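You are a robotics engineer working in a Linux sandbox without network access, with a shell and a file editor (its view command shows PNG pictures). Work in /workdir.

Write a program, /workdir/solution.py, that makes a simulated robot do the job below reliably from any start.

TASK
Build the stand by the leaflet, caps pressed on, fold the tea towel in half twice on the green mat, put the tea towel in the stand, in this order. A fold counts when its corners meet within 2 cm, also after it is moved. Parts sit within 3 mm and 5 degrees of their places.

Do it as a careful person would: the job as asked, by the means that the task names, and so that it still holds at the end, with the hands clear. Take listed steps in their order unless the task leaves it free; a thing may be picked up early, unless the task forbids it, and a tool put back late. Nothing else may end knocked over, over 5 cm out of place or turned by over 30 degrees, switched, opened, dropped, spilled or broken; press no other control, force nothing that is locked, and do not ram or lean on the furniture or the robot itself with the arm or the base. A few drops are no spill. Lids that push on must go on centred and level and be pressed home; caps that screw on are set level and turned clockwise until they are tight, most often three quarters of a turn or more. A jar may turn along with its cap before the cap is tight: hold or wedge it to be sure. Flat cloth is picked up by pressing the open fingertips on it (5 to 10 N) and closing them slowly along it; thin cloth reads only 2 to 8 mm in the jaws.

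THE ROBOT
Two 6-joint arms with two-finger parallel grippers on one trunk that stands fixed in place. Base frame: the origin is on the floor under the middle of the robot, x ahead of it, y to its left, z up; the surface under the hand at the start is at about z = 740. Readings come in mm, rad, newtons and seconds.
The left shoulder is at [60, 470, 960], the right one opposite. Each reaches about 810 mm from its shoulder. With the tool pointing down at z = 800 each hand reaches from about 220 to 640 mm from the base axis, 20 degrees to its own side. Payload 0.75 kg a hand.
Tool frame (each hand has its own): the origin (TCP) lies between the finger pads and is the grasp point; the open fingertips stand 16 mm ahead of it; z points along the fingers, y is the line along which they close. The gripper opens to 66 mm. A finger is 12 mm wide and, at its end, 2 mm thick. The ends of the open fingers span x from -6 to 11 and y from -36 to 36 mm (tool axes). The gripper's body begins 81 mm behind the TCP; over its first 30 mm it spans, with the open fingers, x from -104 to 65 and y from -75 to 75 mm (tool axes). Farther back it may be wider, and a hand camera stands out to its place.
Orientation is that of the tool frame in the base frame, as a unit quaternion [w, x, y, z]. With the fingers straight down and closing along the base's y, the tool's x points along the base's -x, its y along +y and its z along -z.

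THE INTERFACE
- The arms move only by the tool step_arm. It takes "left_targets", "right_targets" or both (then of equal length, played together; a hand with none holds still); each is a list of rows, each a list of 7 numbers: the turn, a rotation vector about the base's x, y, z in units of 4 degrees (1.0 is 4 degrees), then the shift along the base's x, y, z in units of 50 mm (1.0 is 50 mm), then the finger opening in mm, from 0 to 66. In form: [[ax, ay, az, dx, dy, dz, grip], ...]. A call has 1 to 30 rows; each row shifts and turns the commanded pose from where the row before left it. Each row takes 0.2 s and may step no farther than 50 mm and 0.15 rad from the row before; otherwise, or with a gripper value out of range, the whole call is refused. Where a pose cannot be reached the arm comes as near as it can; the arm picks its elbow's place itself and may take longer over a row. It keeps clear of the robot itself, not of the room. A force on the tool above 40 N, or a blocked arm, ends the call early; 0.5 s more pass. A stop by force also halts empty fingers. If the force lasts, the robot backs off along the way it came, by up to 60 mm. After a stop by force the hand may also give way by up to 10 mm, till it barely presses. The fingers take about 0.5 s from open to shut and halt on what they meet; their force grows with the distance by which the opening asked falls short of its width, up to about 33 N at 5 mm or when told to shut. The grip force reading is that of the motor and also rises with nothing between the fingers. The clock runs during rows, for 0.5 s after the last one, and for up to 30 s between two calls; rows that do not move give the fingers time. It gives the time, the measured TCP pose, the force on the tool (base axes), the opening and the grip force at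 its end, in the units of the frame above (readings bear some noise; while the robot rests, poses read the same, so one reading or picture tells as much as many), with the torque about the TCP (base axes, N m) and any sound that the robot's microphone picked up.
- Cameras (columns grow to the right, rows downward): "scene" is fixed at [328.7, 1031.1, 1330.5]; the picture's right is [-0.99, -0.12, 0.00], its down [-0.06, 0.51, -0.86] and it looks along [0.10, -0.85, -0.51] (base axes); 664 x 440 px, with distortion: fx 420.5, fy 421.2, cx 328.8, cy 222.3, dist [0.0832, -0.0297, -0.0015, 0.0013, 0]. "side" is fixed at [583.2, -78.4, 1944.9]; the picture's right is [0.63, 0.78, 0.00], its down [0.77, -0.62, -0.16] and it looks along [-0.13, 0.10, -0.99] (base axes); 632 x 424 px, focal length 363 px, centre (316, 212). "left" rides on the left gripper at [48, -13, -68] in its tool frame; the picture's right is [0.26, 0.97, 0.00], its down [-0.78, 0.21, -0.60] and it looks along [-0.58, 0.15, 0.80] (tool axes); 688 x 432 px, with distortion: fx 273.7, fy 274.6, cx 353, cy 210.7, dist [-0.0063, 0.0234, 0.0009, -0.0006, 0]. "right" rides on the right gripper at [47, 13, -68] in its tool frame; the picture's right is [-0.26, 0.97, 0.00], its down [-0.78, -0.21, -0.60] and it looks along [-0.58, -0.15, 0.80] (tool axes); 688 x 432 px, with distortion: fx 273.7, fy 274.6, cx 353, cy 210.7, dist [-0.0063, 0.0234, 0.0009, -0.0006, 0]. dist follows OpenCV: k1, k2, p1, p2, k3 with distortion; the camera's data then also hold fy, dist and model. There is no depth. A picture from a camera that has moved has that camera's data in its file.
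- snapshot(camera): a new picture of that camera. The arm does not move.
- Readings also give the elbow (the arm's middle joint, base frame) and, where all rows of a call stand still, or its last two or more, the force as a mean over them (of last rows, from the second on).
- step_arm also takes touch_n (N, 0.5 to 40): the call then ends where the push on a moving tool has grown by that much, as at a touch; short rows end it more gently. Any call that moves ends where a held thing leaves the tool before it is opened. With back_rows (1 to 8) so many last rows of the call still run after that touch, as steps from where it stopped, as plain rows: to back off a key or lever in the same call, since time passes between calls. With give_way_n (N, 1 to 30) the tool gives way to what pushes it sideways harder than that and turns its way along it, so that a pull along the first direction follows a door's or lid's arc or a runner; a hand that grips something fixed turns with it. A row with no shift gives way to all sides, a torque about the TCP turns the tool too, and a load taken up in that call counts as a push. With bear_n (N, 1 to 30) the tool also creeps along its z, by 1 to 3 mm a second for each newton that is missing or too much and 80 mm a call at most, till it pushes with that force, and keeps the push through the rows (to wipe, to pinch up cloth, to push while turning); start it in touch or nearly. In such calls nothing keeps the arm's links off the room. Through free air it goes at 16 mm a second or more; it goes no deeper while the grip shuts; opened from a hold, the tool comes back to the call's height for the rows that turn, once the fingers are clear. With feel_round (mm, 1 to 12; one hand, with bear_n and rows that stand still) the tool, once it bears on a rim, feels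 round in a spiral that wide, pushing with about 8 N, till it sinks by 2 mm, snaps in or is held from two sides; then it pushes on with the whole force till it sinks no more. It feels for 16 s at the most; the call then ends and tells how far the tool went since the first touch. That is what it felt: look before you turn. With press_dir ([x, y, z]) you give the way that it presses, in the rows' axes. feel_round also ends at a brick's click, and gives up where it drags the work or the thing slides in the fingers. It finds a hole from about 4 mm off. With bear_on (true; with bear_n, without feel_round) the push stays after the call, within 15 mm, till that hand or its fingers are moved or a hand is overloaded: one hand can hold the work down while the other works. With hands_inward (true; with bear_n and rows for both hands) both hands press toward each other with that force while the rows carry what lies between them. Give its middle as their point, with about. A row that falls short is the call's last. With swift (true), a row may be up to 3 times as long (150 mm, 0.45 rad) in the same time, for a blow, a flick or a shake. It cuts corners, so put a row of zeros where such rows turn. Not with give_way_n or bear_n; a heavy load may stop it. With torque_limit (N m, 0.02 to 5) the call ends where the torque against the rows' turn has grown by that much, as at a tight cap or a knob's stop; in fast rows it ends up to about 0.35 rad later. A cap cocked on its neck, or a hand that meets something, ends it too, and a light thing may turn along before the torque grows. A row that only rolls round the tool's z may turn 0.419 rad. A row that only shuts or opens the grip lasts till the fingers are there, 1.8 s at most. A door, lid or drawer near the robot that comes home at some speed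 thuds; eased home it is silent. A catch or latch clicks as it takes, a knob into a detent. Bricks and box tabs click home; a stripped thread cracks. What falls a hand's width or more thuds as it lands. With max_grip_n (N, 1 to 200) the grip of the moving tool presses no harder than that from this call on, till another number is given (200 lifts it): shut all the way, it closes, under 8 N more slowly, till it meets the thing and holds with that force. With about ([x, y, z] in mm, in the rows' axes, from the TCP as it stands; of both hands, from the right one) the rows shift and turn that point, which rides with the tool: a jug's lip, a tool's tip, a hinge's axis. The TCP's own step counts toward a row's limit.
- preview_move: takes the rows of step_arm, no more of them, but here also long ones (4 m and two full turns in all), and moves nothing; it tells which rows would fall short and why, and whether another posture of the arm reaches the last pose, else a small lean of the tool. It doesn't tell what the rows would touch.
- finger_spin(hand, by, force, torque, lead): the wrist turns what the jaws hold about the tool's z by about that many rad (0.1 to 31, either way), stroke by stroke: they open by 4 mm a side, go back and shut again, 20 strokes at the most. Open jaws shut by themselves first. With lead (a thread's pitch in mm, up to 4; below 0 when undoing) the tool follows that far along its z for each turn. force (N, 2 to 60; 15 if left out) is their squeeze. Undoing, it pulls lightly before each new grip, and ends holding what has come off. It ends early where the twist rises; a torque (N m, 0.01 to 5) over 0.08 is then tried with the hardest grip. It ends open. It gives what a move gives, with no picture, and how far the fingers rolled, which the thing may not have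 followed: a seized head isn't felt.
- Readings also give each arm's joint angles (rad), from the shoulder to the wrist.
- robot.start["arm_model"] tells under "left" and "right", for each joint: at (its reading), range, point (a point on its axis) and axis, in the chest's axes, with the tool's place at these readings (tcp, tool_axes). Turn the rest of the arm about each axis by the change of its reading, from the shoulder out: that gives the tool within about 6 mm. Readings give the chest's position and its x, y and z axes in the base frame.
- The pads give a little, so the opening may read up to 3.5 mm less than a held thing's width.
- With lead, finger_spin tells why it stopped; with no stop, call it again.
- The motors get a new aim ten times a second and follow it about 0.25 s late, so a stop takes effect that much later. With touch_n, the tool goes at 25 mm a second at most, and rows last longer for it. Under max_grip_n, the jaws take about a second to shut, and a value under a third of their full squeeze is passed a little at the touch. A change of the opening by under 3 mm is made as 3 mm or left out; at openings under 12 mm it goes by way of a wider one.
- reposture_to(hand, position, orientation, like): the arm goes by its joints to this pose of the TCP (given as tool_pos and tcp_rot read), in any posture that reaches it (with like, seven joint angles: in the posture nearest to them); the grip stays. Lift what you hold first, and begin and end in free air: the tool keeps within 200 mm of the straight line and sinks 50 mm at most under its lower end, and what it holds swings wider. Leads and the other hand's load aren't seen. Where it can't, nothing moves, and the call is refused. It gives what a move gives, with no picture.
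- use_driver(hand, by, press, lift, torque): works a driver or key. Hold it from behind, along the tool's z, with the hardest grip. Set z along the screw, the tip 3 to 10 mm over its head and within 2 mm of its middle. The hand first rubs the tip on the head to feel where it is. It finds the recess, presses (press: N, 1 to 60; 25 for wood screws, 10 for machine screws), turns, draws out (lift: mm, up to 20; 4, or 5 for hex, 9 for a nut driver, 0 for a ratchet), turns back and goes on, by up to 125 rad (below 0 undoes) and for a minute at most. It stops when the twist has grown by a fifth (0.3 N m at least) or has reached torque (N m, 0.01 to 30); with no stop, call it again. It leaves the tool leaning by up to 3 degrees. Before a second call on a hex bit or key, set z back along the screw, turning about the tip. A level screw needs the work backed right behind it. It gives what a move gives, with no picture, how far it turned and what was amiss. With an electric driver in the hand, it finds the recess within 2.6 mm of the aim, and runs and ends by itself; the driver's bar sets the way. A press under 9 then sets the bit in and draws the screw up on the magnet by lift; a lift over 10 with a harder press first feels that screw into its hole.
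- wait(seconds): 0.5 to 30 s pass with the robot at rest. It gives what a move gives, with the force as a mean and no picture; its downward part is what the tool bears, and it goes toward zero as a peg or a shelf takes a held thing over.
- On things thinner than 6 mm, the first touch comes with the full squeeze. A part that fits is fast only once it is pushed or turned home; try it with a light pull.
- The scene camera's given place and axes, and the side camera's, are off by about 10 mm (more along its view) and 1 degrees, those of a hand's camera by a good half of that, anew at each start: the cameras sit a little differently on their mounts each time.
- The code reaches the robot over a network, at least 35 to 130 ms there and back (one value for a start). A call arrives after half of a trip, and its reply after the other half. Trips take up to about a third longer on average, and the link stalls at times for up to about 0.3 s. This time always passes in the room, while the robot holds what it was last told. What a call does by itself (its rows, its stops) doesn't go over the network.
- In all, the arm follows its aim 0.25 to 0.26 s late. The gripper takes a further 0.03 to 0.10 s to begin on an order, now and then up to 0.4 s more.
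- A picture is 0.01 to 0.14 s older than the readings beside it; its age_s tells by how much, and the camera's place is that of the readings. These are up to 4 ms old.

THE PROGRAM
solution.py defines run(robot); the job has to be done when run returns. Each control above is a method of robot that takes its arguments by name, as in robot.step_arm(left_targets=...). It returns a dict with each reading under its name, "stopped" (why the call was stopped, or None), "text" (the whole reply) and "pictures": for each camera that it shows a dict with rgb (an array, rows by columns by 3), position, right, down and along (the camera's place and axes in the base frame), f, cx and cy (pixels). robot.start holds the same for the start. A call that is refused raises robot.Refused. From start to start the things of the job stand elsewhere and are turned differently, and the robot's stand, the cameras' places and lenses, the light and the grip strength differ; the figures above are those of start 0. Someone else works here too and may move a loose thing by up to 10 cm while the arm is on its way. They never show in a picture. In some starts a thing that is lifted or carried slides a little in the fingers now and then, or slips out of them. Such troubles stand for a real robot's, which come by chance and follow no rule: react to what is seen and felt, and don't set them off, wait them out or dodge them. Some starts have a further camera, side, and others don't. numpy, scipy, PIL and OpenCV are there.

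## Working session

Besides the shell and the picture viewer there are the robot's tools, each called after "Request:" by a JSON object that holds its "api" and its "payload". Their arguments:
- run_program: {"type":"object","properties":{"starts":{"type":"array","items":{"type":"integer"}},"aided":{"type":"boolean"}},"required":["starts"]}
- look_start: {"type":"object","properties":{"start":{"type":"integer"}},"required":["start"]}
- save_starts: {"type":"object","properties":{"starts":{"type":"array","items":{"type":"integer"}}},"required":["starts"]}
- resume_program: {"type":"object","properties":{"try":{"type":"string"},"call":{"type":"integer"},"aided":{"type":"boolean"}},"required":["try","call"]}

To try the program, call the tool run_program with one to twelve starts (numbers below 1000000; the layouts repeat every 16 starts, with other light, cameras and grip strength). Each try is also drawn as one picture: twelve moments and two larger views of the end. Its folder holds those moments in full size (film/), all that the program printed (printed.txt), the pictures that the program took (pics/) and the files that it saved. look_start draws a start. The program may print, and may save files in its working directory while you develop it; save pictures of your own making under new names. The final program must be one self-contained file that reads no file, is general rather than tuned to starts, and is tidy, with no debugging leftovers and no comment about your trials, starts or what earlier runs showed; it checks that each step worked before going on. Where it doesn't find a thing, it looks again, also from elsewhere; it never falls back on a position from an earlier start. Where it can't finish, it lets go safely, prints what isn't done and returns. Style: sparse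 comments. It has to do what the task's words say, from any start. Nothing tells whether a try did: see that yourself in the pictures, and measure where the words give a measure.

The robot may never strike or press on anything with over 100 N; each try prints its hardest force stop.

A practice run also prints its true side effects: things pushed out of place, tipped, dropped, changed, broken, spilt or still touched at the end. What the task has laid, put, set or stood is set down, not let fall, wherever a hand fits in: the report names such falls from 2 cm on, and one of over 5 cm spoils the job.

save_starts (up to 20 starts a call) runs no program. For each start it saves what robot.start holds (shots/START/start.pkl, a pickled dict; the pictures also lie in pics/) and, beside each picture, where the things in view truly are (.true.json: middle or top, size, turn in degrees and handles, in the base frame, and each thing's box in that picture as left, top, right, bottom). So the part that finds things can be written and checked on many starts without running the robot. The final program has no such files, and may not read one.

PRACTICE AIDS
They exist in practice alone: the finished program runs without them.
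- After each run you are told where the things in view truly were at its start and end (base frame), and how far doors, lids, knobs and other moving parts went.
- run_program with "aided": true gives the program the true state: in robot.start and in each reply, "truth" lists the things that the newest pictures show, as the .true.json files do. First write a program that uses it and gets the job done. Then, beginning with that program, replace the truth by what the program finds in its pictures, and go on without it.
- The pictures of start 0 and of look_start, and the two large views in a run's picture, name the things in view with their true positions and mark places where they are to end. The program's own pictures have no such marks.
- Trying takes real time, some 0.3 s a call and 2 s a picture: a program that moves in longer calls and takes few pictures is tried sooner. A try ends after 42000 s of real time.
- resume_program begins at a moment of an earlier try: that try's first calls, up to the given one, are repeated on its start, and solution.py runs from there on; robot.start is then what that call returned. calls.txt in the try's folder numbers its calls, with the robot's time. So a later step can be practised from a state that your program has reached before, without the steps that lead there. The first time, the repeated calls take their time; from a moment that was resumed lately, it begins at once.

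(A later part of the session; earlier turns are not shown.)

```bash
cd /workdir && cat dev/lib.py dev/cloth0.py dev/e15.py dev/e16.py; ls runs | tail -30; nproc
```

```text
import sys,glob,types,pickle,numpy as np,cv2
sol=types.ModuleType('sol'); sys.modules['sol']=sol
exec(compile(''.join(open(f).read() for f in sorted(glob.glob('/workdir/src/*.py'))),'/workdir/dev/_all.py','exec'),sol.__dict__)
open('/workdir/dev/_all.py','w').write(''.join(open(f).read() for f in sorted(glob.glob('/workdir/src/*.py'))))
from sol import *
np.set_printoptions(precision=2,suppress=True,linewidth=200)
def start(s): return pickle.load(open(f'/workdir/shots/{s%16}/start.pkl','rb'))
def rundir(r): return glob.glob(f'/workdir/runs/{r}')[0] if '/' not in r else r
def records(r,kind=None):
    out=[]
    with open(rundir(r)+'/log.pkl','rb') as f:
        while True:
            try: e=pickle.load(f)
            except Exception: break
            if kind is None or e[0]==kind: out.append(e)
    return out
_S0=None
_T={}
def tints(r):
    if r not in _T:
        S=shots(r,'cal',False); _T[r]={}
        for h in ('left','right'):
            Q=[s for s in S if s.arm.name==h]
            if Q:
                for s in Q: s.arm=Q[0].arm
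                balance(Q[0].arm,Q,np.array([430,0,741.])); _T[r][h]=Q[0].arm.tint
    return _T[r]
PAL=np.array([[0,0,0],[70,70,70],[255,0,0],[0,200,220],[0,130,0],[220,160,60],[255,255,255]],np.uint8)
def shots(r,tag=None,tint=True):
    global _S0
    _S0=_S0 or start(0); out=[]
    E=records(r,'shot'); last={e[3]:e[5] for e in E}
    for _,n,t,h,pic,err,mount,op,truth in E:
        if not err.any(): err=last[h]
        if tag is not None and not t.startswith(tag): continue
        a=Arm(h,_S0); a.errors=err; a.mount=mount; a.opening=op
        a.tint=tints(r).get(h,a.tint) if tint else a.tint
        s=Shot(pic,a); s.tag=t; s.n=n; s.truth=truth; out.append(s)
    return out
def grid(ims,fn='/workdir/view/a.png',cols=2,scale=1,labels=None):
    ims=[np.ascontiguousarray(i if i.ndim==3 else np.dstack([i]*3)) for i in ims]
    if scale!=1: ims=[cv2.resize(i,None,fx=scale,fy=scale,interpolation=cv2.INTER_AREA if scale<1 else cv2.INTER_CUBIC) for i in ims]
    H=max(i.shape[0] for i in ims);W=max(i.shape[1] for i in ims)
    out=np.zeros((H*((len(ims)+cols-1)//cols),W*min(cols,len(ims)),3),np.uint8)
    for k,i in enumerate(ims):
        y,x=k//cols*H,k%cols*W; out[y:y+i.shape[0],x:x+i.shape[1]]=i
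        if labels: cv2.putText(out,str(labels[k]),(x+3,y+14),0,0.5,(255,255,0),1)
    cv2.imwrite(fn,out[:,:,::-1])
def dots(im,uv,c=(0,255,0),r=1):
    for u in np.reshape(uv,(-1,2)):
        if np.abs(u).max()<3000: cv2.circle(im,(int(round(u[0]*16)),int(round(u[1]*16))),int(r*16),c,-1,cv2.LINE_AA,4)
def truth_things(s):
    import json
    seen={}
    for f in glob.glob(f'/workdir/shots/{s%16}/pics/*.true.json'):
        for t in json.load(open(f))['things']: seen[(t['name'],tuple(t.get('centre',t.get('top'))))]=t
    return list(seen.values())
def overlay(s,things):
    im=s.rgb.copy()
    for t in things:
        if 'centre' not in t or 'yaw' not in t: continue
        T=frame(t['centre'],rz(rad(t['yaw'])))
        if 'slat' in t['name'] and 'board' not in t['name']:
            L=t['size'][0]/2; dots(im,s.project(apply(T,[[a*L,b*9,5.5] for a in(-1,1) for b in (-1,1)]+[[L-10,0,5.5],[10-L,0,5.5]])),(255,0,255))
        if t['name']=='stand':
            dots(im,s.project(apply(T,[[a*113,b*143,-27.5] for a in(-1,1) for b in (-1,1)]+[[a*100,b*130,z] for a in(-1,1) for b in (-1,1) for z in (-27.5,39.5)])),(0,0,255))
        if t['name']=='dowel cap': dots(im,s.project(apply(T,[[0,0,9.5]])),(0,255,0))
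    return im
def peeks(r,cam='scene',box=None): 
    E=[e for e in records(r,'peek') if e[2]==cam]
    return [e[3] if box is None else e[3][box[1]:box[3],box[0]:box[2]] for e in E],[e[1] for e in E]
def draw_fit(im,shape,pose,s):
    c,m,p=edge_profiles(shape,pose,s,4)
    if not len(c): return im
    o,w=edge_offsets(c,0.8); good=(np.abs(o)<1)&(w>0.4); k=im.shape[1]/s.rgb.shape[1]
    uv=(s.project(apply(pose,p))+0.5)*k-0.5
    dots(im,uv[good],(0,255,0),0.8); dots(im,uv[~good],(255,0,255),0.8); return im
def xyy(p): return np.r_[p[:3,3],deg(bearing(p[:3,0]))]
def tip_pose(point, heading, pitch):
    pose = tool_pose(point, heading, pitch)
    return shifted(pose, -pose[:3, :3] @ [8 * np.tanh(pitch * 8), 0, TIP])

def least_pitch(arm, point, heading, margin=0.12):
    for pitch in rad(np.arange(0, 46, 2.5)):
        if arm.margin(tip_pose(point, heading, pitch)) > margin: break
    return pitch

def pinch(rig, arm, spot, heading, inward, w, z=CLOTH, depth=5, share=1.0):
    """spot: where the pinch ends; the outer finger starts w from it, against inward."""
    start = at_height(spot - inward * (w / 2 - 1) * share, z)
    spot = at_height(spot, z)
    pitch = max(least_pitch(arm, start, heading), least_pitch(arm, spot, heading))
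    arm.grip = w
    rig.move(arm, tip_pose(start + 70 * UP, heading, pitch), tip_pose(start + 9 * UP, heading, pitch))
    rig.settle(arm, within=2)
    rig.move(arm, tip_pose(start - depth * UP, heading, pitch), speed=30)
    f0 = arm.force
    rig.move_together({arm: [tip_pose(spot - depth * UP, heading, pitch)]}, speed=12, pressing=True, grips={arm: 0})
    rig.send({arm: [arm.aim] * 2})
    say('PINCH', arm.name, 'pitch', deg(pitch), 'opening', arm.opening, f0, arm.force, (arm.pose - arm.goal)[:3, 3], deg(turn_of(arm.pose @ inverse(arm.goal))))
    return pitch


def lean_pose(arm, point, heading, pitch=0.0, margin=0.15):
    pose = tip_pose(point, heading, pitch)
    axis = toward(arm.natural_heading(point) - np.pi / 2)
    for a in rad(np.arange(0, 50, 2.5)):
        out = frame(point, spin(axis * a)) @ shifted(pose, -np.asarray(point))
        if arm.margin(out) > margin: break
    return out

def fold1(rig, xe=510, cy=-10):
    w, iu, iv, depth = 48, 16, 10, 6
    g, pit = {}, {}
    for arm, ci in ((rig.left, 3), (rig.right, 2)):
        c = peek(rig, 'start', ('scene',))
        u = unit(at_height(c[ci] - c[3 - ci], 0)); v = np.cross(UP, u); inward = -arm.side * v
        g[arm] = at_height(c[ci] - iu * u + (iv + w) * inward, CLOTH)
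        pit[arm] = pinch(rig, arm, g[arm], bearing(u), inward, w, depth=depth)
        rig.move(arm, tip_pose(g[arm] + 12 * UP, bearing(u), pit[arm]), speed=60)
    span = norm(g[rig.left] - g[rig.right])
    L = 280 - iu
    def both(*pts):
        return {a: [tip_pose([x, cy + a.side * span / 2, CLOTH + h], 0, rad(p)) for x, h, p in pts] for a in rig.arms}
    rig.move_together({a: [shifted(a.goal, [-40, 0, 120])] + both((xe + 30, L, 35))[a] for a in rig.arms}, speed=120)
    for k in range(8):
        span += 8
        rig.move_together(both((xe + 30, L, 35)))
        got = rig.left.pose[1, 3] - rig.right.pose[1, 3]
        if span - got > 4: break
    span = got; say('span', span)
    rig.move_together(both((xe, L - 70, 30), (xe - 100, 145, 20), (xe - 180, 140, 10)), speed=80); peek(rig, 'half', ('scene',))
    rig.move_together(both((xe - 130, 90, 12), (xe - 90, 50, 12)), speed=80)
    def at(out, h, back=0): return {a: [tip_pose(mid - back * u + a.side * v * (span / 2 + out) + h * UP, bearing(u), pit[a])] for a in rig.arms}
    for h, back in ((30, 20), (10, 3)):
        c = peek(rig, 'near', ('scene',))
        for a in rig.arms: rig.shoot(a, 'near')
        u = np.cross(unit(at_height(c[0] - c[1], 0)), UP); v = np.cross(UP, u); mid = at_height((c[0] + c[1]) / 2 - (iu - 6) * u, CLOTH)
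        rig.move_together(at(0, h, back), speed=60)
    rig.move_together(at(0, -2), speed=30)
    rig.move_together(at(27, -2), speed=20, grips={a: w for a in rig.arms}, pressing=True)
    rig.move_together({a: [shifted(raised(a.pose, 15), 0), raised(a.goal, 130)] for a in rig.arms}, speed=80)
    for a in rig.arms: rig.shoot(a, 'fold1')
    rig.move_together({a: [rest_pose(a)] for a in rig.arms})
    c = peek(rig, 'fold1', ('scene',)); say('GAPS', c[3] - c[0], c[2] - c[1])
    return c


def scoop(rig, arm, edge, heading, inward, w, outside, step, depth, pitch=0):
    """edge: a point on the stack's edge."""
    spot = at_height(edge + inward * (w - outside), CLOTH + step - 1)
    def pose(opening, dz):
        tilt = spin(np.cross(inward, UP) * np.arctan2(step, w))
        T = tip_pose(spot + dz * UP, heading, pitch)
        T = frame(spot + dz * UP, tilt) @ shifted(T, -(spot + dz * UP))
        return shifted(T, -(tilt @ inward) * opening / 2)
    arm.grip = w
    rig.move(arm, pose(w, 70), pose(w, 9)); rig.settle(arm, within=2)
    rig.move(arm, pose(w, -depth), speed=30); f0 = arm.force
    rig.shoot(arm, 'scoop')
    rig.follow({arm: [pose(0, -depth)]}, speed=12, pressing=True, grips={arm: 0})
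    rig.send({arm: [arm.aim] * 2})
    rig.shoot(arm, 'scoop')
    say('SCOOP', arm.opening, f0, arm.force, (arm.pose - arm.goal)[:3, 3])
    return at_height(apply(arm.pose, [0, 0, TIP]), CLOTH)


def top_view(rig, arm, p, tag):
    rig.move(arm, lean_pose(arm, at_height(p, 900) + [-60, 0, 0], 0, rad(-10))); rig.shoot(arm, tag)

def run(robot):
    import os
    V = int(os.getcwd().split('start')[-1]) // 16
    try:
        rig = Rig(robot); load_cal(rig, '006_start0')
        for arm in rig.arms: rig.resync(arm, rest_pose(arm))
        c = fold1(rig, 530, 30)
        arm = rig.left
        rig.move(rig.right, tool_pose([260, -520, 1000], 0))
        w, outside, step, depth, across, hr, lean = [(48, 6, 2, 8, 66, 22, 0), (60, 6, 2, 7, 66, 22, 0), (48, 6, 2, 8, 80, 22, 0), (54, 6, 2, 7, 66, 35, 40)][V]
        a, b = at_height((c[0] + c[3]) / 2, CLOTH), at_height((c[1] + c[2]) / 2, CLOTH)
        v = unit(b - a); u = np.cross(UP, v)
        g = scoop(rig, arm, a - across * u - 5 * u, bearing(u), v, w, outside, step, depth)
        end = b - across * u - v * (w - outside - 12)
        def path(*pts):
            out = []
            for t, h, r in pts:
                p = g + (end - g) * t + h * UP
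                T = tip_pose(p, bearing(u), 0); T = frame(p, spin(u * rad(r * lean))) @ shifted(T, -p)
                axis = toward(arm.natural_heading(p) - np.pi / 2)
                for k in range(30):
                    if arm.margin(T) > 0.12: break
                    T = frame(p, spin(axis * rad(2))) @ shifted(T, -p)
                out.append(T)
            return out
        rig.move(arm, *path((0.02, 25, 0.2), (0.25, 115, 1), (0.5, 165, 1)), speed=80); peek(rig, 'up', ('scene',)); say(arm.opening)
        rig.move(arm, *path((0.75, 115, 1), (0.9, 60, 1)), speed=80); peek(rig, 'near', ('scene',)); rig.shoot(arm, 'scoop')
        rig.move(arm, *path((1, hr, 1)), speed=60); peek(rig, 'over', ('scene',)); rig.shoot(arm, 'scoop')
        rig.send({arm: [arm.aim] * 4}, grips={arm: 30}); rig.shoot(arm, 'scoop')
        rig.move(arm, raised(arm.goal, 60), speed=60)
        top_view(rig, arm, b + [-70, 90, 0], 'top')
        rig.move(arm, rest_pose(arm))
        c = peek(rig, 'fold2', ('scene',))
    except Exception:
        say(traceback.format_exc())
def run(robot):
    V = run_number() % 3
    try:
        rig = resumed(robot, 0, '006_start0')
        arm = rig.right
        rig.resync(rig.left, rest_pose(rig.left)); rig.resync(arm, tool_pose([260, -520, 1000], 0))
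        rig.move(rig.left, tool_pose([150, 700, 1000], 1.0))
        c = peek(rig, 'fold2', ('scene',))
        X, Y = np.eye(3)[:2]
        edge, inward, heading, w, L, pitch = [([331, -42, 741], X, np.pi / 2, 58, 140, 0), ([398, 58, 741], -Y, 0.1, 58, 200, rad(15)), ([400, -143, 741], Y, 0, 66, 200, 0)][V]
        say('V', V)
        g = scoop(rig, arm, np.array(edge, float), heading, inward, w, 6, 4, 7, pitch)
        hem = w - 12; L -= hem
        def P(p, h, hd=heading): return lean_pose(arm, at_height(p, CLOTH + h), hd)
        rig.move(arm, P(g, 20), P(g + inward * L * 0.4, L * 0.7), P(g + inward * L * 0.6, L + 50), speed=80); say(arm.opening); peek(rig, 'up', ('scene',)); rig.shoot(arm, 'scoop')
        turn = [-np.pi / 2, 0, 0][V]; hd = heading + turn; d = rz(turn) @ inward
        centre = np.array([430, -60, 0.]); far = centre + d * (L + hem) / 2
        rig.move(arm, P(far + 15 * d, L + 50, hd), speed=80); rig.send({arm: [arm.aim] * 4}); peek(rig, 'hang', ('scene',))
        rig.move(arm, P(far, L + 10, hd), P(far - d * L * 0.5, L * 0.6, hd), P(far - d * L * 0.85, L * 0.25, hd), P(far - d * L, 10, hd), speed=60); peek(rig, 'laid', ('scene',))
        rig.follow({arm: [P(far - d * (L + w / 2), 10, hd)]}, speed=25, grips={arm: w}); rig.shoot(arm, 'scoop')
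        rig.move(arm, raised(arm.goal, 60), speed=60)
        rig.move(arm, lean_pose(arm, at_height(centre, 930) + [-20, 0, 0], 0, rad(10))); rig.shoot(arm, 'scoop')
        rig.move(arm, rest_pose(arm))
        c = peek(rig, 'end', ('scene',))
    except Exception:
        say(traceback.format_exc())
019_start32
020_start32
021_start32
022_start0
023_start0
023_start11
023_start15
023_start5
023_start6
023_start8
024_start0
024_start1
024_start13
024_start9
025_start0
026_start0
027_start0
028_start0
029_start0
030_start0
030_start1
030_start3
030_start8
031_start1
032_start0
032_start1
032_start12
032_start3
032_start6
032_start8
2
```

```bash
cd /workdir && cat > dev/e25.py <<'EOF'
def run(robot):
    import os
    try:
        s = int(os.getcwd().split('start')[-1])
        job = resumed_job(Builder, robot, [f'032_start{s}'], {0: 2, 12: 8, 3: 8}[s])
        job.measure_stand()
        for bar, spot in LEAFLET[len(job.built):][:1]:
            job.add(bar, spot)
        if s:
            for y in (-DOWEL_Y, DOWEL_Y):
                say('CAP START', job.calls)
                job.add_cap(y)
    except Exception:
        say(traceback.format_exc())
EOF
python3 dev/build.py dev/devtools.py dev/e25.py; sed -n 428,436p runs/032_start12/calls.txt | cut -c1-150
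```

```text
428 708.6 s step_arm
429 710.1 s step_arm
430 713.7 s step_arm
431 713.8 s snapshot
432 717.6 s step_arm
433 717.8 s snapshot
434 723.8 s step_arm
435 723.9 s snapshot
436 725.7 s step_arm
```

Request:
{"api": "resume_program", "payload": {"try": "032_start12", "call": 433}}

```text
start 12: the program ran to its end; ended at 959 s after 168 calls; force stops 0; side effects: none; picture: runs/033_start12/film.png
truly, at the start (base frame, mm): stand middle [481.0, -457.0, 779.0], turned -79.0 degrees; long slat middle [315.0, 302.0, 745.0], turned 96.0 degrees; long slat middle [391.0, 348.0, 754.0], turned -82.0 degrees; long slat middle [434.0, 354.0, 754.0], turned -82.0 degrees; long slat middle [476.0, 360.0, 754.0], turned -82.0 degrees; short slat middle [513.0, 406.0, 754.0], turned -82.0 degrees; short slat middle [555.0, 412.0, 754.0], turned -82.0 degrees; short slat middle [597.0, 418.0, 754.0], turned -82.0 degrees; short slat middle [680.0, 393.0, 751.0], turned -69.0 degrees; price board middle [481.0, -457.0, 778.0], turned -79.0 degrees; dowel cap middle [575.0, 238.0, 758.0], turned -51.0 degrees; dowel cap middle [651.0, 239.0, 758.0], turned 46.0 degrees; tea towel middle [481.0, -37.0, 741.0], its own corners [[408.0, 201.0, 757.0], [288.0, -178.0, 741.0], [550.0, -270.0, 741.0], [668.0, 111.0, 741.0]], 100% lying open; green mat top [485.0, -70.0, 740.0], turned -90.0 degrees; stand top [481.0, -457.0, 752.0], turned -79.0 degrees; slat board middle [497.0, 363.0, 744.0], turned -82.0 degrees
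truly, at the end (base frame, mm): stand middle [468.0, -456.0, 779.0], turned -79.0 degrees; long slat middle [488.0, -554.0, 757.0], turned -169.0 degrees; long slat middle [450.0, -357.0, 757.0], turned 11.0 degrees; long slat middle [488.0, -555.0, 779.0], turned 11.0 degrees; long slat middle [450.0, -358.0, 779.0], turned 11.0 degrees; short slat middle [596.0, -432.0, 768.0], turned 101.0 degrees; short slat middle [341.0, -481.0, 768.0], turned 101.0 degrees; short slat middle [597.0, -432.0, 790.0], turned 101.0 degrees; short slat middle [342.0, -482.0, 790.0], turned 101.0 degrees; price board middle [596.0, -431.0, 822.0], turned -79.0 degrees; dowel cap middle [360.0, -579.0, 806.0], turned -151.0 degrees; dowel cap middle [322.0, -383.0, 806.0], turned -14.0 degrees; tea towel middle [478.0, -40.0, 741.0], its own corners [[396.0, 192.0, 753.0], [288.0, -179.0, 741.0], [549.0, -272.0, 741.0], [660.0, 113.0, 741.0]], 100% lying open; green mat top [485.0, -70.0, 740.0], turned -90.0 degrees; stand top [468.0, -456.0, 752.0], turned -79.0 degrees; slat board middle [497.0, 363.0, 744.0], turned -82.0 degrees
```

```bash
cd /workdir && grep -v "shot\|settle" runs/033_start12/log.txt | cut -c1-200
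```

```text
STAND [ 463.67 -464.66  751.95] 9.92 0.8298481 moved [0.2  0.22 0.32] [0.02 0.01 0.02]
   board [ 502.52 -651.42  740.22] 0.8671184 0.31
BAR price board [ 502.52 -651.42  740.22] 9.98 0.87 1
TAKE right price board 6.8 [-3.22 -1.27 46.23] [-0.  0.]
HELD [-3.22  0.22 46.23] 0.07 [-0.57  0.  ] 0.69823426
      pivot 0.03 0.6984521
   check 0.90093315 [0.07 0.53 0.04]
      pivot 0.48 0.6985602
      home [ 1.22 -0.32  1.74  0.19] [0 1 1 0 1 0]
      home [ 0.07  0.15 -0.13  0.2 ] [0 0 0 0 0 0]
      pivot 0.86 0.6719754
PECK price board [-0.5  0.   0. ] [-6.47 -9.58] [-0.12  0.83  5.21 -0.12  0.14  5.04] [-0.35  0.42 -6.47 -0.37  0.17 -9.58]
SEAT [ 0.33 -0.24] [-1.5  0.4  3.9] [0.9  0.39 0.05]
STAND [ 463.38 -464.69  751.98] 9.86 0.7835256 moved [-0.29  0.02  0.02] [-0.    0.02 -0.06]
BUILT 9 0.82 call 31
CAP START 31
SLATS [580.9  226.95 757.   654.73 227.52 757.  ]
   cap [574.63 231.35 760.  ] 0.91 [0.88 0.86 0.86 0.84 0.87 0.87 0.84]
CAP [574.63 231.35 760.  ] [0. 0. 1.] 0.91
TAKE cap 22.4 [-2.18 -0.63 11.  ] [-0.  0.]
   cap [346.48   1.48 750.25] 0.94 [0.92 0.83 0.87 0.87 0.86 0.87 0.87]
CAP [346.48   1.48 750.25] [0. 0. 1.] 0.94
TAKE cap 22.4 [-1.97 -0.69 10.39] [-0.  0.]
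STUB [ 0.  -1.4  0. ] 0.88 in hand [-0.22  0.12 -0.02] 0.96
      home [1.89 0.33 0.65 0.22] [1 1 1 0 1 1]
      home [-0.94 -0.97 -0.11  0.1 ] [1 1 1 0 1 1]
      home [ 0.09 -0.16 -0.16 -0.01] [0 0 0 0 0 0]
   touch [ 0.2  -0.45  0.06] [1.2 0.4 2.2]
   press 3 [-0.19 -0.22 -0.67] [-0.09  0.01  0.11] [1.8 0.2 2.4]
   press 6 [-0.19  0.09 -1.47] [0.03 0.12 0.11] [ 3.  -1.4  5.3]
   press 10 [-3.77  1.68 -5.42] [0.4  0.91 0.1 ] [ 3.4 -0.6  2.1]
   press 14 [-3.59  1.46 -3.53] [0.39 0.68 0.21] [ 1.1 -0.4 14.6]
   press 18 [-3.51  0.84 -0.93] [0.26 0.57 0.21] [-0.3  1.4 23.9]
   press 22 [-3.11  0.83 -0.32] [0.26 0.46 0.21] [-1.6  0.  28. ]
   press 26 [-3.71  1.34 -4.5 ] [0.51 0.91 0.32] [ 2.2 -2.1 21.2]
   press 26 [-3.92  0.95 -1.5 ] [0.51 0.9  0.31] [-1.2  0.6 30. ]
   press 3 [-3.94  1.4   0.49] [0.38 0.92 0.2 ] [-5.5  2.7 17.4]
   cap [ 349.54 -584.5   804.1 ] 0.85 [0.83 0.77 0.82 0.82 0.79 0.79 0.79]
CAP [ 349.54 -584.5   804.1 ] [0. 0. 1.] 0.85
CAPPED [-3.26  0.69 -2.77]
STAND [ 461.06 -463.99  751.27] 8.85 0.67159694 moved [-2.16  1.1  -0.72] [ 0.04  0.   -1.01]
CAP START 100
   cap [651.22 229.97 759.1 ] 0.93 [0.9  0.86 0.83 0.86 0.86 0.86 0.86]
CAP [651.22 229.97 759.1 ] [0. 0. 1.] 0.93
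TAKE cap 22.4 [-1.19  0.47 12.39] [-14.   0.]
   cap [345.92   2.49 750.7 ] 0.95 [0.93 0.83 0.87 0.87 0.85 0.87 0.88]
CAP [345.92   2.49 750.7 ] [0. 0. 1.] 0.95
TAKE cap 22.4 [-2.28 -0.34 10.97] [-0.  0.]
STUB [0.  0.2 0. ] 0.93 in hand [ 0.32 -0.62  0.03] 0.96
      home [ 2.11 -0.07  1.48 -0.14] [0 1 1 0 1 1]
      home [-0.41  0.22 -0.53  0.58] [0 0 0 0 0 1]
      home [-0.18  0.55 -0.03  0.22] [1 0 0 0 0 0]
      home [ 0.43 -0.99  0.45 -0.25] [1 0 0 0 0 0]
      home [ 0.58 -0.66  0.43 -0.4 ] [1 1 1 0 1 1]
      home [-0.42 -0.11 -0.48  0.11] [0 0 0 0 0 0]
   touch [-0.46  0.03 -0.01] [ 2.1 -0.2  1.9]
   press 3 [-0.85  0.33 -1.04] [ 0.08 -0.25 -0.12] [1.2 2.4 2.7]
   press 6 [-0.83  0.89 -1.22] [ 0.1  -0.36 -0.13] [4.8 1.7 2.7]
   press 10 [-1.96  0.27 -2.89] [0.05 0.22 0.02] [4.  1.4 2. ]
   press 14 [-4.7  -0.89 -4.18] [-0.12  0.77  0.22] [ 3.1  1.1 10.6]
   press 18 [-4.2  -0.82 -2.2 ] [-0.13  0.77  0.11] [ 1.1 -0.6 18.9]
   press 22 [-3.91 -1.58 -2.62] [-0.22  0.62  0.21] [ 1.4 -1.2 23.7]
   press 26 [-3.91 -1.51 -1.9 ] [-0.22  0.62  0.21] [ 0.9 -0.5 26.5]
   press 26 [-4.   -1.52 -1.3 ] [-0.22  0.62  0.35] [-0.1 -0.5 29.4]
   press 3 [-4.02 -1.66  0.5 ] [-0.1   0.66  0.35] [-3.7 -1.8 16.7]
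   cap [ 313.44 -386.19  805.9 ] 0.87 [0.84 0.78 0.77 0.81 0.81 0.8  0.79]
CAP [ 313.44 -386.19  805.9 ] [0. 0. 1.] 0.87
CAPPED [-4.16 -1.26  0.48]
STAND [ 459.26 -459.92  751.18] 8.93 0.5125322 moved [-1.15  4.3  -0.08] [ 0.01 -0.02  0.08]
Traceback (most recent call last):
  File "solution.py", line 1538, in run
    job.add_cap(y)
    ~~~~~~~~~~~^^^
  File "solution.py", line 1462, in add_cap
    self.measure_stand()
    ~~~~~~~~~~~~~~~~~~^^
  File "solution.py", line 1182, in measure_stand
    self.survey_stand()
    ~~~~~~~~~~~~~~~~~^^
  File "solution.py", line 1159, in survey_stand
    raise Trouble('the base of the stand was not found')
<run_path>.Trouble: the base of the stand was not found
```

View /workdir/runs/033_start12/film.png

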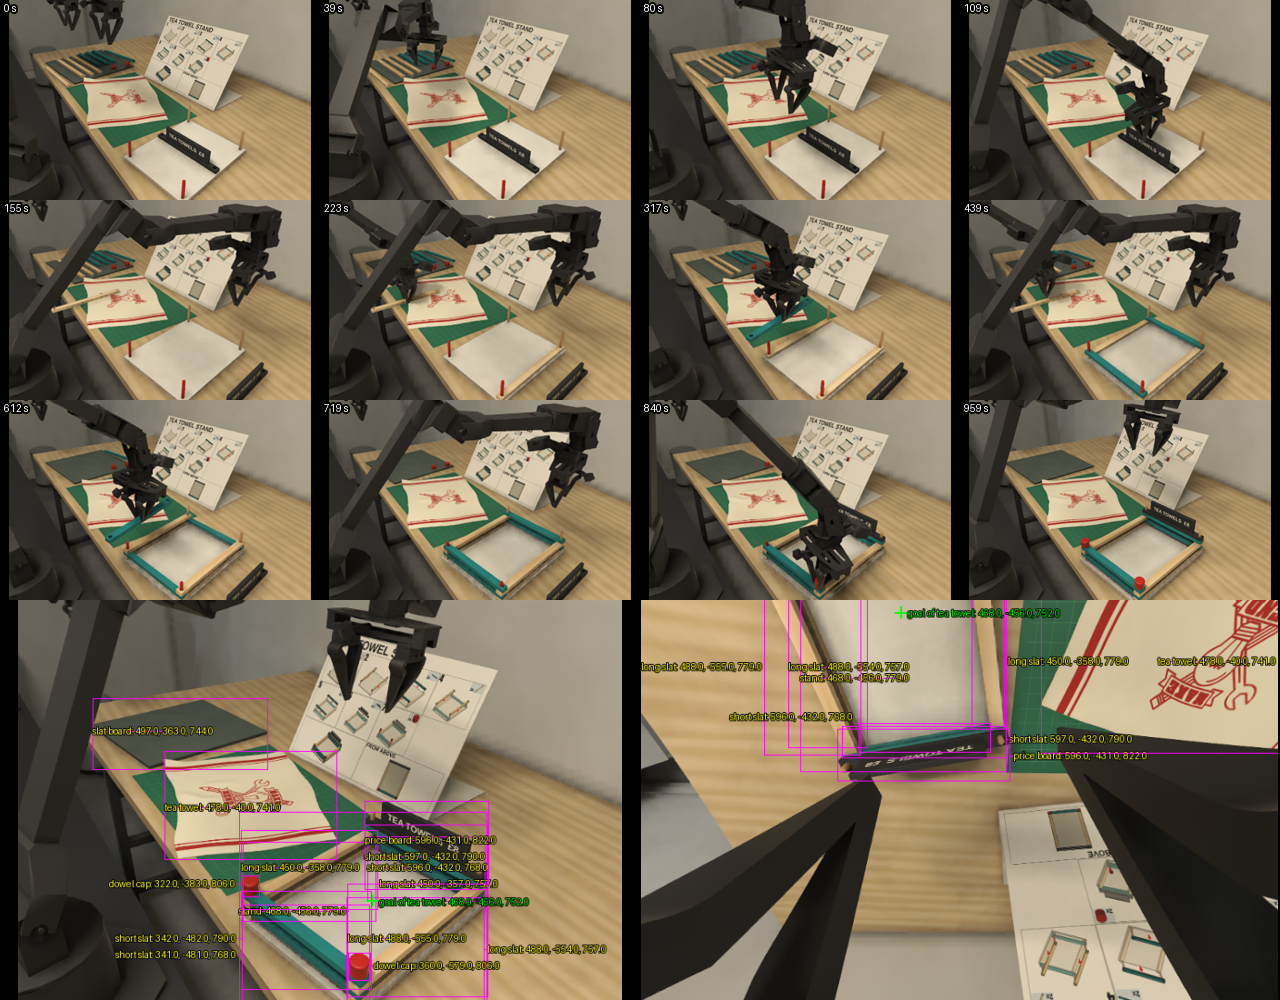

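Request:
{"api": "resume_program", "payload": {"try": "032_start0", "call": 215}}

```text
start 0: the program ran to its end; ended at 472 s after 60 calls; force stops 0; side effects: none; picture: runs/034_start0/film.png
truly, at the start (base frame, mm): stand middle [499.0, -344.0, 779.0], turned -98.0 degrees; long slat middle [328.0, 432.0, 754.0], turned -87.0 degrees; long slat middle [371.0, 435.0, 754.0], turned -87.0 degrees; long slat middle [414.0, 437.0, 754.0], turned -87.0 degrees; long slat middle [457.0, 440.0, 754.0], turned -87.0 degrees; short slat middle [497.0, 482.0, 754.0], turned -87.0 degrees; short slat middle [540.0, 484.0, 754.0], turned -87.0 degrees; short slat middle [583.0, 486.0, 754.0], turned -87.0 degrees; short slat middle [628.0, 520.0, 754.0], turned 86.0 degrees; price board middle [499.0, -344.0, 778.0], turned -98.0 degrees; dowel cap middle [514.0, 295.0, 758.0], turned -160.0 degrees; dowel cap middle [628.0, 310.0, 758.0], turned -46.0 degrees; tea towel middle [433.0, 32.0, 741.0], its own corners [[327.0, 261.0, 741.0], [262.0, -134.0, 733.0], [532.0, -190.0, 741.0], [599.0, 205.0, 741.0]], 100% lying open; green mat top [485.0, 30.0, 740.0], turned -90.0 degrees; stand top [499.0, -344.0, 752.0], turned -98.0 degrees
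truly, at the end (base frame, mm): stand middle [498.0, -344.0, 779.0], turned -97.0 degrees; long slat middle [486.0, -443.0, 757.0], turned -7.0 degrees; long slat middle [510.0, -245.0, 757.0], turned -7.0 degrees; long slat middle [414.0, 437.0, 754.0], turned -87.0 degrees; long slat middle [457.0, 440.0, 754.0], turned -87.0 degrees; short slat middle [626.0, -361.0, 768.0], turned 83.0 degrees; short slat middle [540.0, 484.0, 754.0], turned -87.0 degrees; short slat middle [583.0, 486.0, 754.0], turned -87.0 degrees; short slat middle [628.0, 520.0, 754.0], turned 86.0 degrees; price board middle [471.0, -532.0, 766.0], turned 173.0 degrees; dowel cap middle [514.0, 295.0, 758.0], turned -160.0 degrees; dowel cap middle [628.0, 310.0, 758.0], turned -46.0 degrees; tea towel middle [430.0, 24.0, 741.0], its own corners [[313.0, 243.0, 741.0], [264.0, -141.0, 734.0], [535.0, -193.0, 741.0], [587.0, 204.0, 741.0]], 100% lying open; green mat top [485.0, 30.0, 740.0], turned -90.0 degrees; stand top [498.0, -344.0, 752.0], turned -97.0 degrees; slat board middle [478.0, 441.0, 744.0], turned -87.0 degrees
```

```bash
cd /workdir; grep -v "shot\|settle" runs/034_start0/log.txt | cut -c1-200
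```

```text
STAND [ 496.82 -346.75  750.  ] -7.43 0.70276785 moved [ 0.08  0.2  -0.17] [ 0.02 -0.07 -0.07]
SLATS l(458,437,747)0.99 l(415,434,747)0.99 s(541,481,747)0.97 s(585,483,746)0.97 s(498,479,747)0.97 s(630,516,746)0.94 [630.49 306.05 757.   515.33 291.7  757.  ]
BAR short slat [499.53 479.39 747.28] 92.9 0.98 2
TAKE left short slat 16.9 [-1.26 -0.22 19.02] [-0.  0.]
BAR short slat [348.56   2.75 741.25] 178.78 0.95 1
TAKE right short slat 16.9 [-0.95  4.59 16.97] [-0.  0.]
HELD [-0.95 -0.02 16.98] -0.39 [0.11 0.  ] 0.954388
      pivot 0.04 0.47
   check 0.8596645 [ 0.35  0.03 -0.2 ]
      pivot 0.04 0.36
      home [1.6  0.45 3.73 0.01] [1 1 1 0 1 0]
      home [ 0.07 -0.34 -2.09  0.01] [0 1 1 0 1 0]
      home [-0.6  -0.83 -0.58  0.01] [1 0 0 0 0 0]
      home [ 0.91 -0.86  3.71  0.07] [1 1 1 0 1 0]
      home [-0.08 -0.37  1.11  0.  ] [0 0 0 0 0 0]
      pivot -0.6 0.34
PECK short slat [-0.5  0.   0. ] [-4.35 -5.6 ] [-0.22 -0.53  3.5  -0.22 -0.55  4.26] [ 0.44 -0.4  -4.35  0.44 -0.32 -5.6 ]
SEAT [0.73 0.29] [ 0.4 -0.8  5.6] [1.29 0.35 0.51]
STAND [ 496.75 -346.62  749.79] -7.4 0.714225 moved [-0.08  0.11 -0.21] [-0.    0.01  0.03]
BUILT 3 1.0 call 60
```

```bash
cd /workdir/dev && cat > t20.py <<'EOF'
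from lib import *
S=start(0); L,R=Arm('left',S),Arm('right',S)
for s in range(16):
    T=truth_things(s)
    t=[x for x in T if x['name']=='tea towel'][0]; c=np.array(t['own_corners'],float)
    m=[x for x in T if 'mat' in x['name']][0]; st=[x for x in T if x['name']=='stand' and 'centre' in x][0]
    out=[]
    for arm,ci in ((L,3),(R,2)):
        u=unit(at_height(c[ci]-c[3-ci],0)); v=np.cross(UP,u); inward=-arm.side*v
        g=at_height(c[ci]-16*u+58*inward,741)
        p=least_pitch(arm,g,bearing(u)); out+= [norm((g-arm.shoulder)[:2]),deg(p),arm.margin(tip_pose(g,bearing(u),p)),deg(arm.natural_heading(g)-bearing(u))]
    print(s,c[:,:2].astype(int).tolist(),'yaw %.0f'%deg(bearing(u)),'mat',m.get('top')[:2],'stand',st['centre'][:2],round(st['yaw']+90), np.round(out,1))
EOF
python3 t20.py; python3 - <<'EOF'
import sys; sys.path.insert(0,'/workdir/dev')
from lib import *
import glob
print(sorted(glob.glob('/workdir/runs/01[2-8]*')))
for r in ['018_start32']:
    print([(e[1],e[2],e[3]) for e in records(r,'shot')])
EOF
```

```text
0 [[327, 261], [262, -134], [532, -190], [599, 205]] yaw -12 mat [485.0, 30.0] stand [499.0, -344.0] -8 [602.7  12.5   0.1 -20.3 578.4   5.    0.1  47.7]
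1 [[224, 101], [339, -283], [607, -213], [492, 171]] yaw 15 mat [435.0, -70.0] stand [416.0, -447.0] 2 [561.2   0.    0.2 -54.4 602.1  12.5   0.2  16.2]
2 [[287, 60], [418, -320], [683, -240], [553, 140]] yaw 17 mat [485.0, -70.0] stand [503.0, -452.0] -2 [629.8  40.    0.1 -55.  654.2  27.5   0.1   8.6]
3 [[295, 304], [210, -77], [453, -162], [559, 224]] yaw -19 mat [435.0, 30.0] stand [405.0, -316.0] -4 [553.2   0.    0.2 -15.6 541.2   0.    0.3  62.1]
4 [[259, 263], [296, -135], [572, -121], [535, 279]] yaw 3 mat [435.0, 30.0] stand [430.0, -313.0] -4 [525.5   0.    0.3 -31.7 638.7  30.    0.1  36.6]
5 [[371, 160], [257, -220], [515, -311], [633, 72]] yaw -19 mat [485.0, -120.0] stand [500.0, -488.0] -7 [701.1  40.   -0.  -21.2 508.6   0.    0.4  44.9]
6 [[247, 251], [213, -147], [467, -194], [520, 204]] yaw -10 mat [435.0, 30.0] stand [431.0, -323.0] 14 [539.8   0.    0.3 -26.7 523.6   0.    0.3  50.4]
7 [[320, 117], [229, -273], [496, -346], [588, 44]] yaw -15 mat [435.0, -120.0] stand [449.0, -460.0] 20 [689.6  40.    0.  -28.6 473.    0.    0.5  38.2]
8 [[208, 103], [332, -279], [599, -202], [474, 179]] yaw 16 mat [435.0, -20.0] stand [429.0, -386.0] 21 [543.3   0.    0.2 -56.2 599.5  10.    0.1  16.1]
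9 [[364, 190], [401, -208], [677, -194], [640, 206]] yaw 3 mat [485.0, -20.0] stand [501.0, -383.0] 13 [652.8  37.5   0.1 -33.  684.5  40.    0.   26.2]
10 [[251, 170], [294, -228], [570, -210], [528, 189]] yaw 4 mat [435.0, -20.0] stand [441.0, -409.0] 1 [568.8   0.    0.1 -40.6 583.6   5.    0.1  29.1]
11 [[274, 176], [357, -210], [629, -169], [547, 223]] yaw 9 mat [435.0, 30.0] stand [446.0, -311.0] -2 [570.6   0.    0.1 -42.3 650.4  30.    0.1  24.6]
12 [[408, 201], [288, -178], [550, -270], [668, 111]] yaw -19 mat [485.0, -70.0] stand [481.0, -457.0] 11 [704.5  40.   -0.  -16.4 558.2   0.    0.2  47.1]
13 [[233, 162], [308, -231], [582, -190], [507, 205]] yaw 9 mat [435.0, 30.0] stand [410.0, -343.0] 1 [547.    0.    0.2 -45.4 599.7  12.5   0.2  25.4]
14 [[313, 266], [246, -128], [517, -184], [583, 211]] yaw -12 mat [435.0, -20.0] stand [426.0, -362.0] 11 [586.1   7.5   0.2 -20.7 570.    0.    0.1  49. ]
15 [[366, 214], [316, -185], [590, -229], [640, 169]] yaw -9 mat [485.0, 30.0] stand [499.0, -368.0] -23 [659.   35.    0.1 -23.3 603.5  15.    0.1  39. ]
['/workdir/runs/012_start0', '/workdir/runs/012_start16', '/workdir/runs/012_start32', '/workdir/runs/012_start48', '/workdir/runs/013_start0', '/workdir/runs/013_start16', '/workdir/runs/013_start32', '/workdir/runs/013_start48', '/workdir/runs/014_start0', '/workdir/runs/015_start0', '/workdir/runs/016_start0', '/workdir/runs/017_start0', '/workdir/runs/018_start0', '/workdir/runs/018_start16', '/workdir/runs/018_start32', '/workdir/runs/018_start48']
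[(29, 'near', 'left'), (30, 'near', 'right'), (33, 'near', 'left'), (34, 'near', 'right'), (39, 'fold1', 'left'), (40, 'fold1', 'right'), (46, 'scoop', 'left'), (49, 'scoop', 'left'), (54, 'scoop', 'left'), (57, 'scoop', 'left'), (59, 'scoop', 'left'), (62, 'top', 'left')]
```

```bash
cd /workdir/dev && cat > t21.py <<'EOF'
from lib import *
S=shots('018_start32',tint=False)
for s in S: s.arm.tint=tints('023_start0')[s.arm.name]
grid([s.rgb for s in S if s.tag in('near','fold1')]+[S[-2].rgb,S[-1].rgb],cols=2,scale=0.8)
EOF
python3 t21.py
```

```text
(no output)
```

View /workdir/view/a.png

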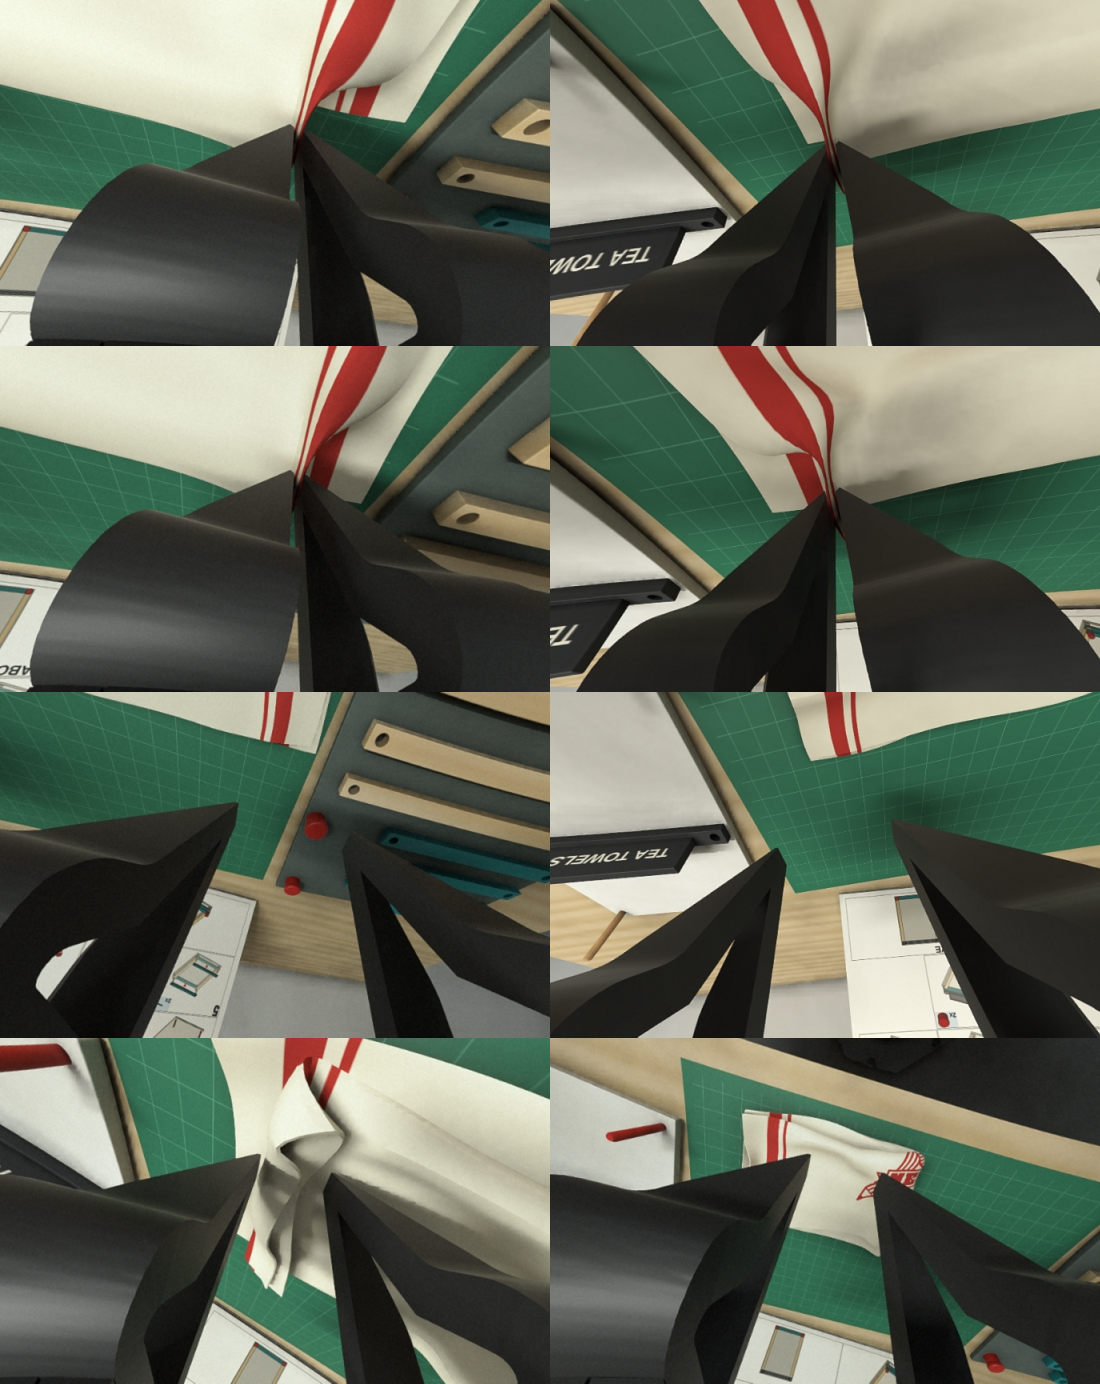

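```bash
cd /workdir && python3 - <<'EOF'
import re
p='src/e_find.py'; s=open(p).read()
old=s[s.index('def best_rectangle'):s.index('def find_holes')]
new='''def best_outline(chart, merits, outside, size, band, turns):
    """The level pose (height zero) of the outline with the most merit just inside it and the least just outside.

    outside(x, y) tells how far a point lies outside it. Also gives the share of the outline that the merits bear out.
    """
    reach = int((size + band) / chart.cell)
    x, y = np.meshgrid(*[np.arange(-reach, reach + 1) * chart.cell] * 2)
    peaks = []
    for turn in turns:
        c, s = np.cos(turn), np.sin(turn)
        out = outside(c * x + s * y, c * y - s * x)
        mask = (-np.clip(2 * out / chart.cell, -1, 1) * (np.abs(out) < band)).astype(np.float32)
        merit = cv2.filter2D(merits.astype(np.float32), -1, mask, borderType=cv2.BORDER_CONSTANT) / np.abs(mask).sum()
        peaks.append((merit.max(), turn, chart.place(np.unravel_index(merit.argmax(), merit.shape)[::-1])))
    share, turn, spot = max(peaks, key=lambda peak: peak[0])
    return frame(at_height(spot, 0), rz(turn)), share


def best_rectangle(chart, merits, half_x, half_y, band, step):
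    return best_outline(chart, merits, lambda x, y: np.maximum(np.abs(x) - half_x, np.abs(y) - half_y),
                        np.hypot(half_x, half_y), band, rad(np.arange(-90, 90, step)))


'''
s=s.replace(old,new)
s=s.replace("108, 14, 14, 1.0), near[2, 3])","108, 14, 14, 1.0)[0], near[2, 3])").replace("143, 113, 20, 2.0), BASE)","143, 113, 20, 2.0)[0], BASE)")
s+='''

def find_mat(shots):
    chart = Chart((200, -520), (780, 460), 4.0)
    colours = chart.colours(shots, TABLE)
    return raised(best_rectangle(chart, 1.0 * (colours == GREEN) - (colours == WOOD), *MAT, 20, 2.0)[0], CLOTH)


def cloth_merits(shots, chart):
    colours = chart.colours(shots, CLOTH)
    return np.select([colours == UNSEEN, (colours == PALE) | (colours == RED)], [0, 1], -1)


def find_cloth(shots, half):
    """The pose of a rectangle of cloth with these half sizes, x pointing away from the robot, and how well it fits."""
    chart = Chart((150, -480), (780, 460), 3.0)
    pose, share = best_rectangle(chart, cloth_merits(shots, chart), *half, 24, 2.0)
    return raised(pose, CLOTH), share


def find_edges(shots, guess, outside, size, reach, swing=12):
    """Moves an outline, by up to reach mm and swing degrees, onto that of the cloth."""
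    chart = Chart(guess[:2, 3] - size - reach, guess[:2, 3] + size + reach, 1.0 if size < 120 else 2.0)
    turns = bearing(guess[:, 0]) + rad(np.arange(-swing, swing + 0.1, 2 if size < 120 else 1))
    pose, share = best_outline(chart, cloth_merits(shots, chart), outside, size, 8, turns)
    return raised(pose, CLOTH), share * (norm(pose[:2, 3] - guess[:2, 3]) < 1.4 * reach)


def find_corner(shots, towel, corner, leg, reach):
    """The corner of the cloth near a point in the towel's frame, with that frame's axes."""
    def outside(x, y):
        x, y = np.sign(corner[0]) * x, np.sign(corner[1]) * y
        return np.where(np.minimum(x, y) > -leg, np.maximum(x, y), np.inf)

    return find_edges(shots, towel @ frame([*corner, 0]), outside, leg + 10, reach)


def find_end(shots, guess, half_width, leg, reach):
    """The middle of the cloth's end near guess, with x pointing out of it."""
    def outside(x, y):
        return np.where(x > -leg, np.maximum(x, np.abs(y) - half_width), np.inf)

    return find_edges(shots, guess, outside, np.hypot(half_width, leg) + 10, reach)
'''
s=s.replace("HALF_TURN = frame(axes=rz(np.pi))\n","MAT, TOWEL, STRIP, FOLDED = np.array([[170.0, 240.0], [140.0, 200.0], [70.0, 200.0], [70.0, 100.0]])\nHALF_TURN = frame(axes=rz(np.pi))\n")
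open(p,'w').write(s)
EOF
cd dev && cat > t22.py <<'EOF'
from lib import *
import time
ims=[];lab=[]
for r in sys.argv[1:]:
    s=int(r.split('start')[1]); S=shots(r,'cal'); t0=time.time()
    mat=find_mat(S); pose,share=find_cloth(S,TOWEL); t1=time.time()
    T=truth_things(s); c=np.array([x for x in T if x['name']=='tea towel'][0]['own_corners'],float); m=[x for x in T if 'mat' in x['name']][0]['top']
    cs=[find_corner(S,pose,TOWEL*k,60,30) for k in ([-1,1],[-1,-1],[1,-1],[1,1])]
    print(r,'mat',xyy(mat)[[0,1,3]]-[m[0],m[1],0],'towel',xyy(pose),round(share,2),[( (p[:2,3]-q[:2]).round().tolist(),round(float(sh),2)) for (p,sh),q in zip(cs,c)],round(t1-t0,1),round(time.time()-t1,1))
    ch=Chart((150,-480),(780,460),2.0); im=PAL[ch.colours(S,CLOTH)].copy()
    for P,h,col in((mat,MAT,(0,0,255)),(pose,TOWEL,(255,0,255))):
        cv2.polylines(im,[ch.cells(apply(P,[[a*h[0],b*h[1],0] for a,b in((1,1),(1,-1),(-1,-1),(-1,1))])).round().astype(np.int32)],True,col,1)
    for p,_ in cs: dots(im,ch.cells(p[:3,3]),(255,255,0),2)
    ims.append(np.ascontiguousarray(im.transpose(1,0,2)[::-1,::-1])); lab.append(r)
grid(ims,cols=3,labels=lab)
EOF
python3 t22.py 023_start0 023_start5 023_start6 023_start8 023_start11 023_start15 024_start9 032_start3 032_start12
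```

```text
023_start0 mat [-1. -2.  0.] towel [435.  30. 741. -12.] 0.88 [([4.0, -2.0], 0.82), ([-1.0, -2.0], 0.86), ([1.0, -2.0], 0.94), ([2.0, -2.0], 0.92)] 1.0 0.3
023_start5 mat [-1.  4.  0.] towel [444. -75. 741. -18.] 0.78 [([-0.0, 9.0], 0.76), ([37.0, -12.0], 0.0), ([0.0, 6.0], 0.93), ([-4.0, 9.0], 0.87)] 0.9 0.3
023_start6 mat [ 1. -2.  0.] towel [360.  21. 741.  -8.] 0.77 [([-1.0, -3.0], 0.83), ([11.0, -12.0], 0.61), ([-2.0, -5.0], 0.94), ([0.0, -2.0], 0.74)] 1.0 0.3
023_start8 mat [ 9. -4.  0.] towel [417. -54. 741.  16.] 0.82 [([10.0, -1.0], 0.84), ([5.0, -4.0], 0.8), ([9.0, -7.0], 0.89), ([13.0, -2.0], 0.93)] 0.9 0.3
023_start11 mat [-3. -2.  0.] towel [453.   0. 741.  10.] 0.74 [([-3.0, -2.0], 0.88), ([-64.0, -110.0], 0.0), ([-5.0, -2.0], 0.92), ([-4.0, -2.0], 0.92)] 1.0 0.3
023_start15 mat [-1. -2.  0.] towel [483. -12. 741.  -8.] 0.82 [([-1.0, -2.0], 0.86), ([-1.0, 1.0], 0.87), ([1.0, -1.0], 0.93), ([-4.0, -46.0], 0.0)] 0.9 0.3
024_start9 mat [-5. -4.  0.] towel [522.  -9. 741.   2.] 0.79 [([-3.0, -3.0], 0.9), ([-12.0, -5.0], 0.86), ([-6.0, -9.0], 0.9), ([7.0, -31.0], 0.69)] 1.0 0.3
032_start3 mat [-7.  2.  0.] towel [372.  69. 741. -16.] 0.77 [([-16.0, -42.0], 0.67), ([1.0, -4.0], 0.61), ([-6.0, 0.0], 0.93), ([-5.0, 4.0], 0.89)] 0.9 0.3
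032_start12 mat [-5. -6. -2.] towel [477. -42. 741. -20.] 0.82 [([9.0, 6.0], 0.78), ([-8.0, -3.0], 0.8), ([-8.0, -7.0], 0.94), ([-1.0, -5.0], 0.86)] 0.9 0.3
```

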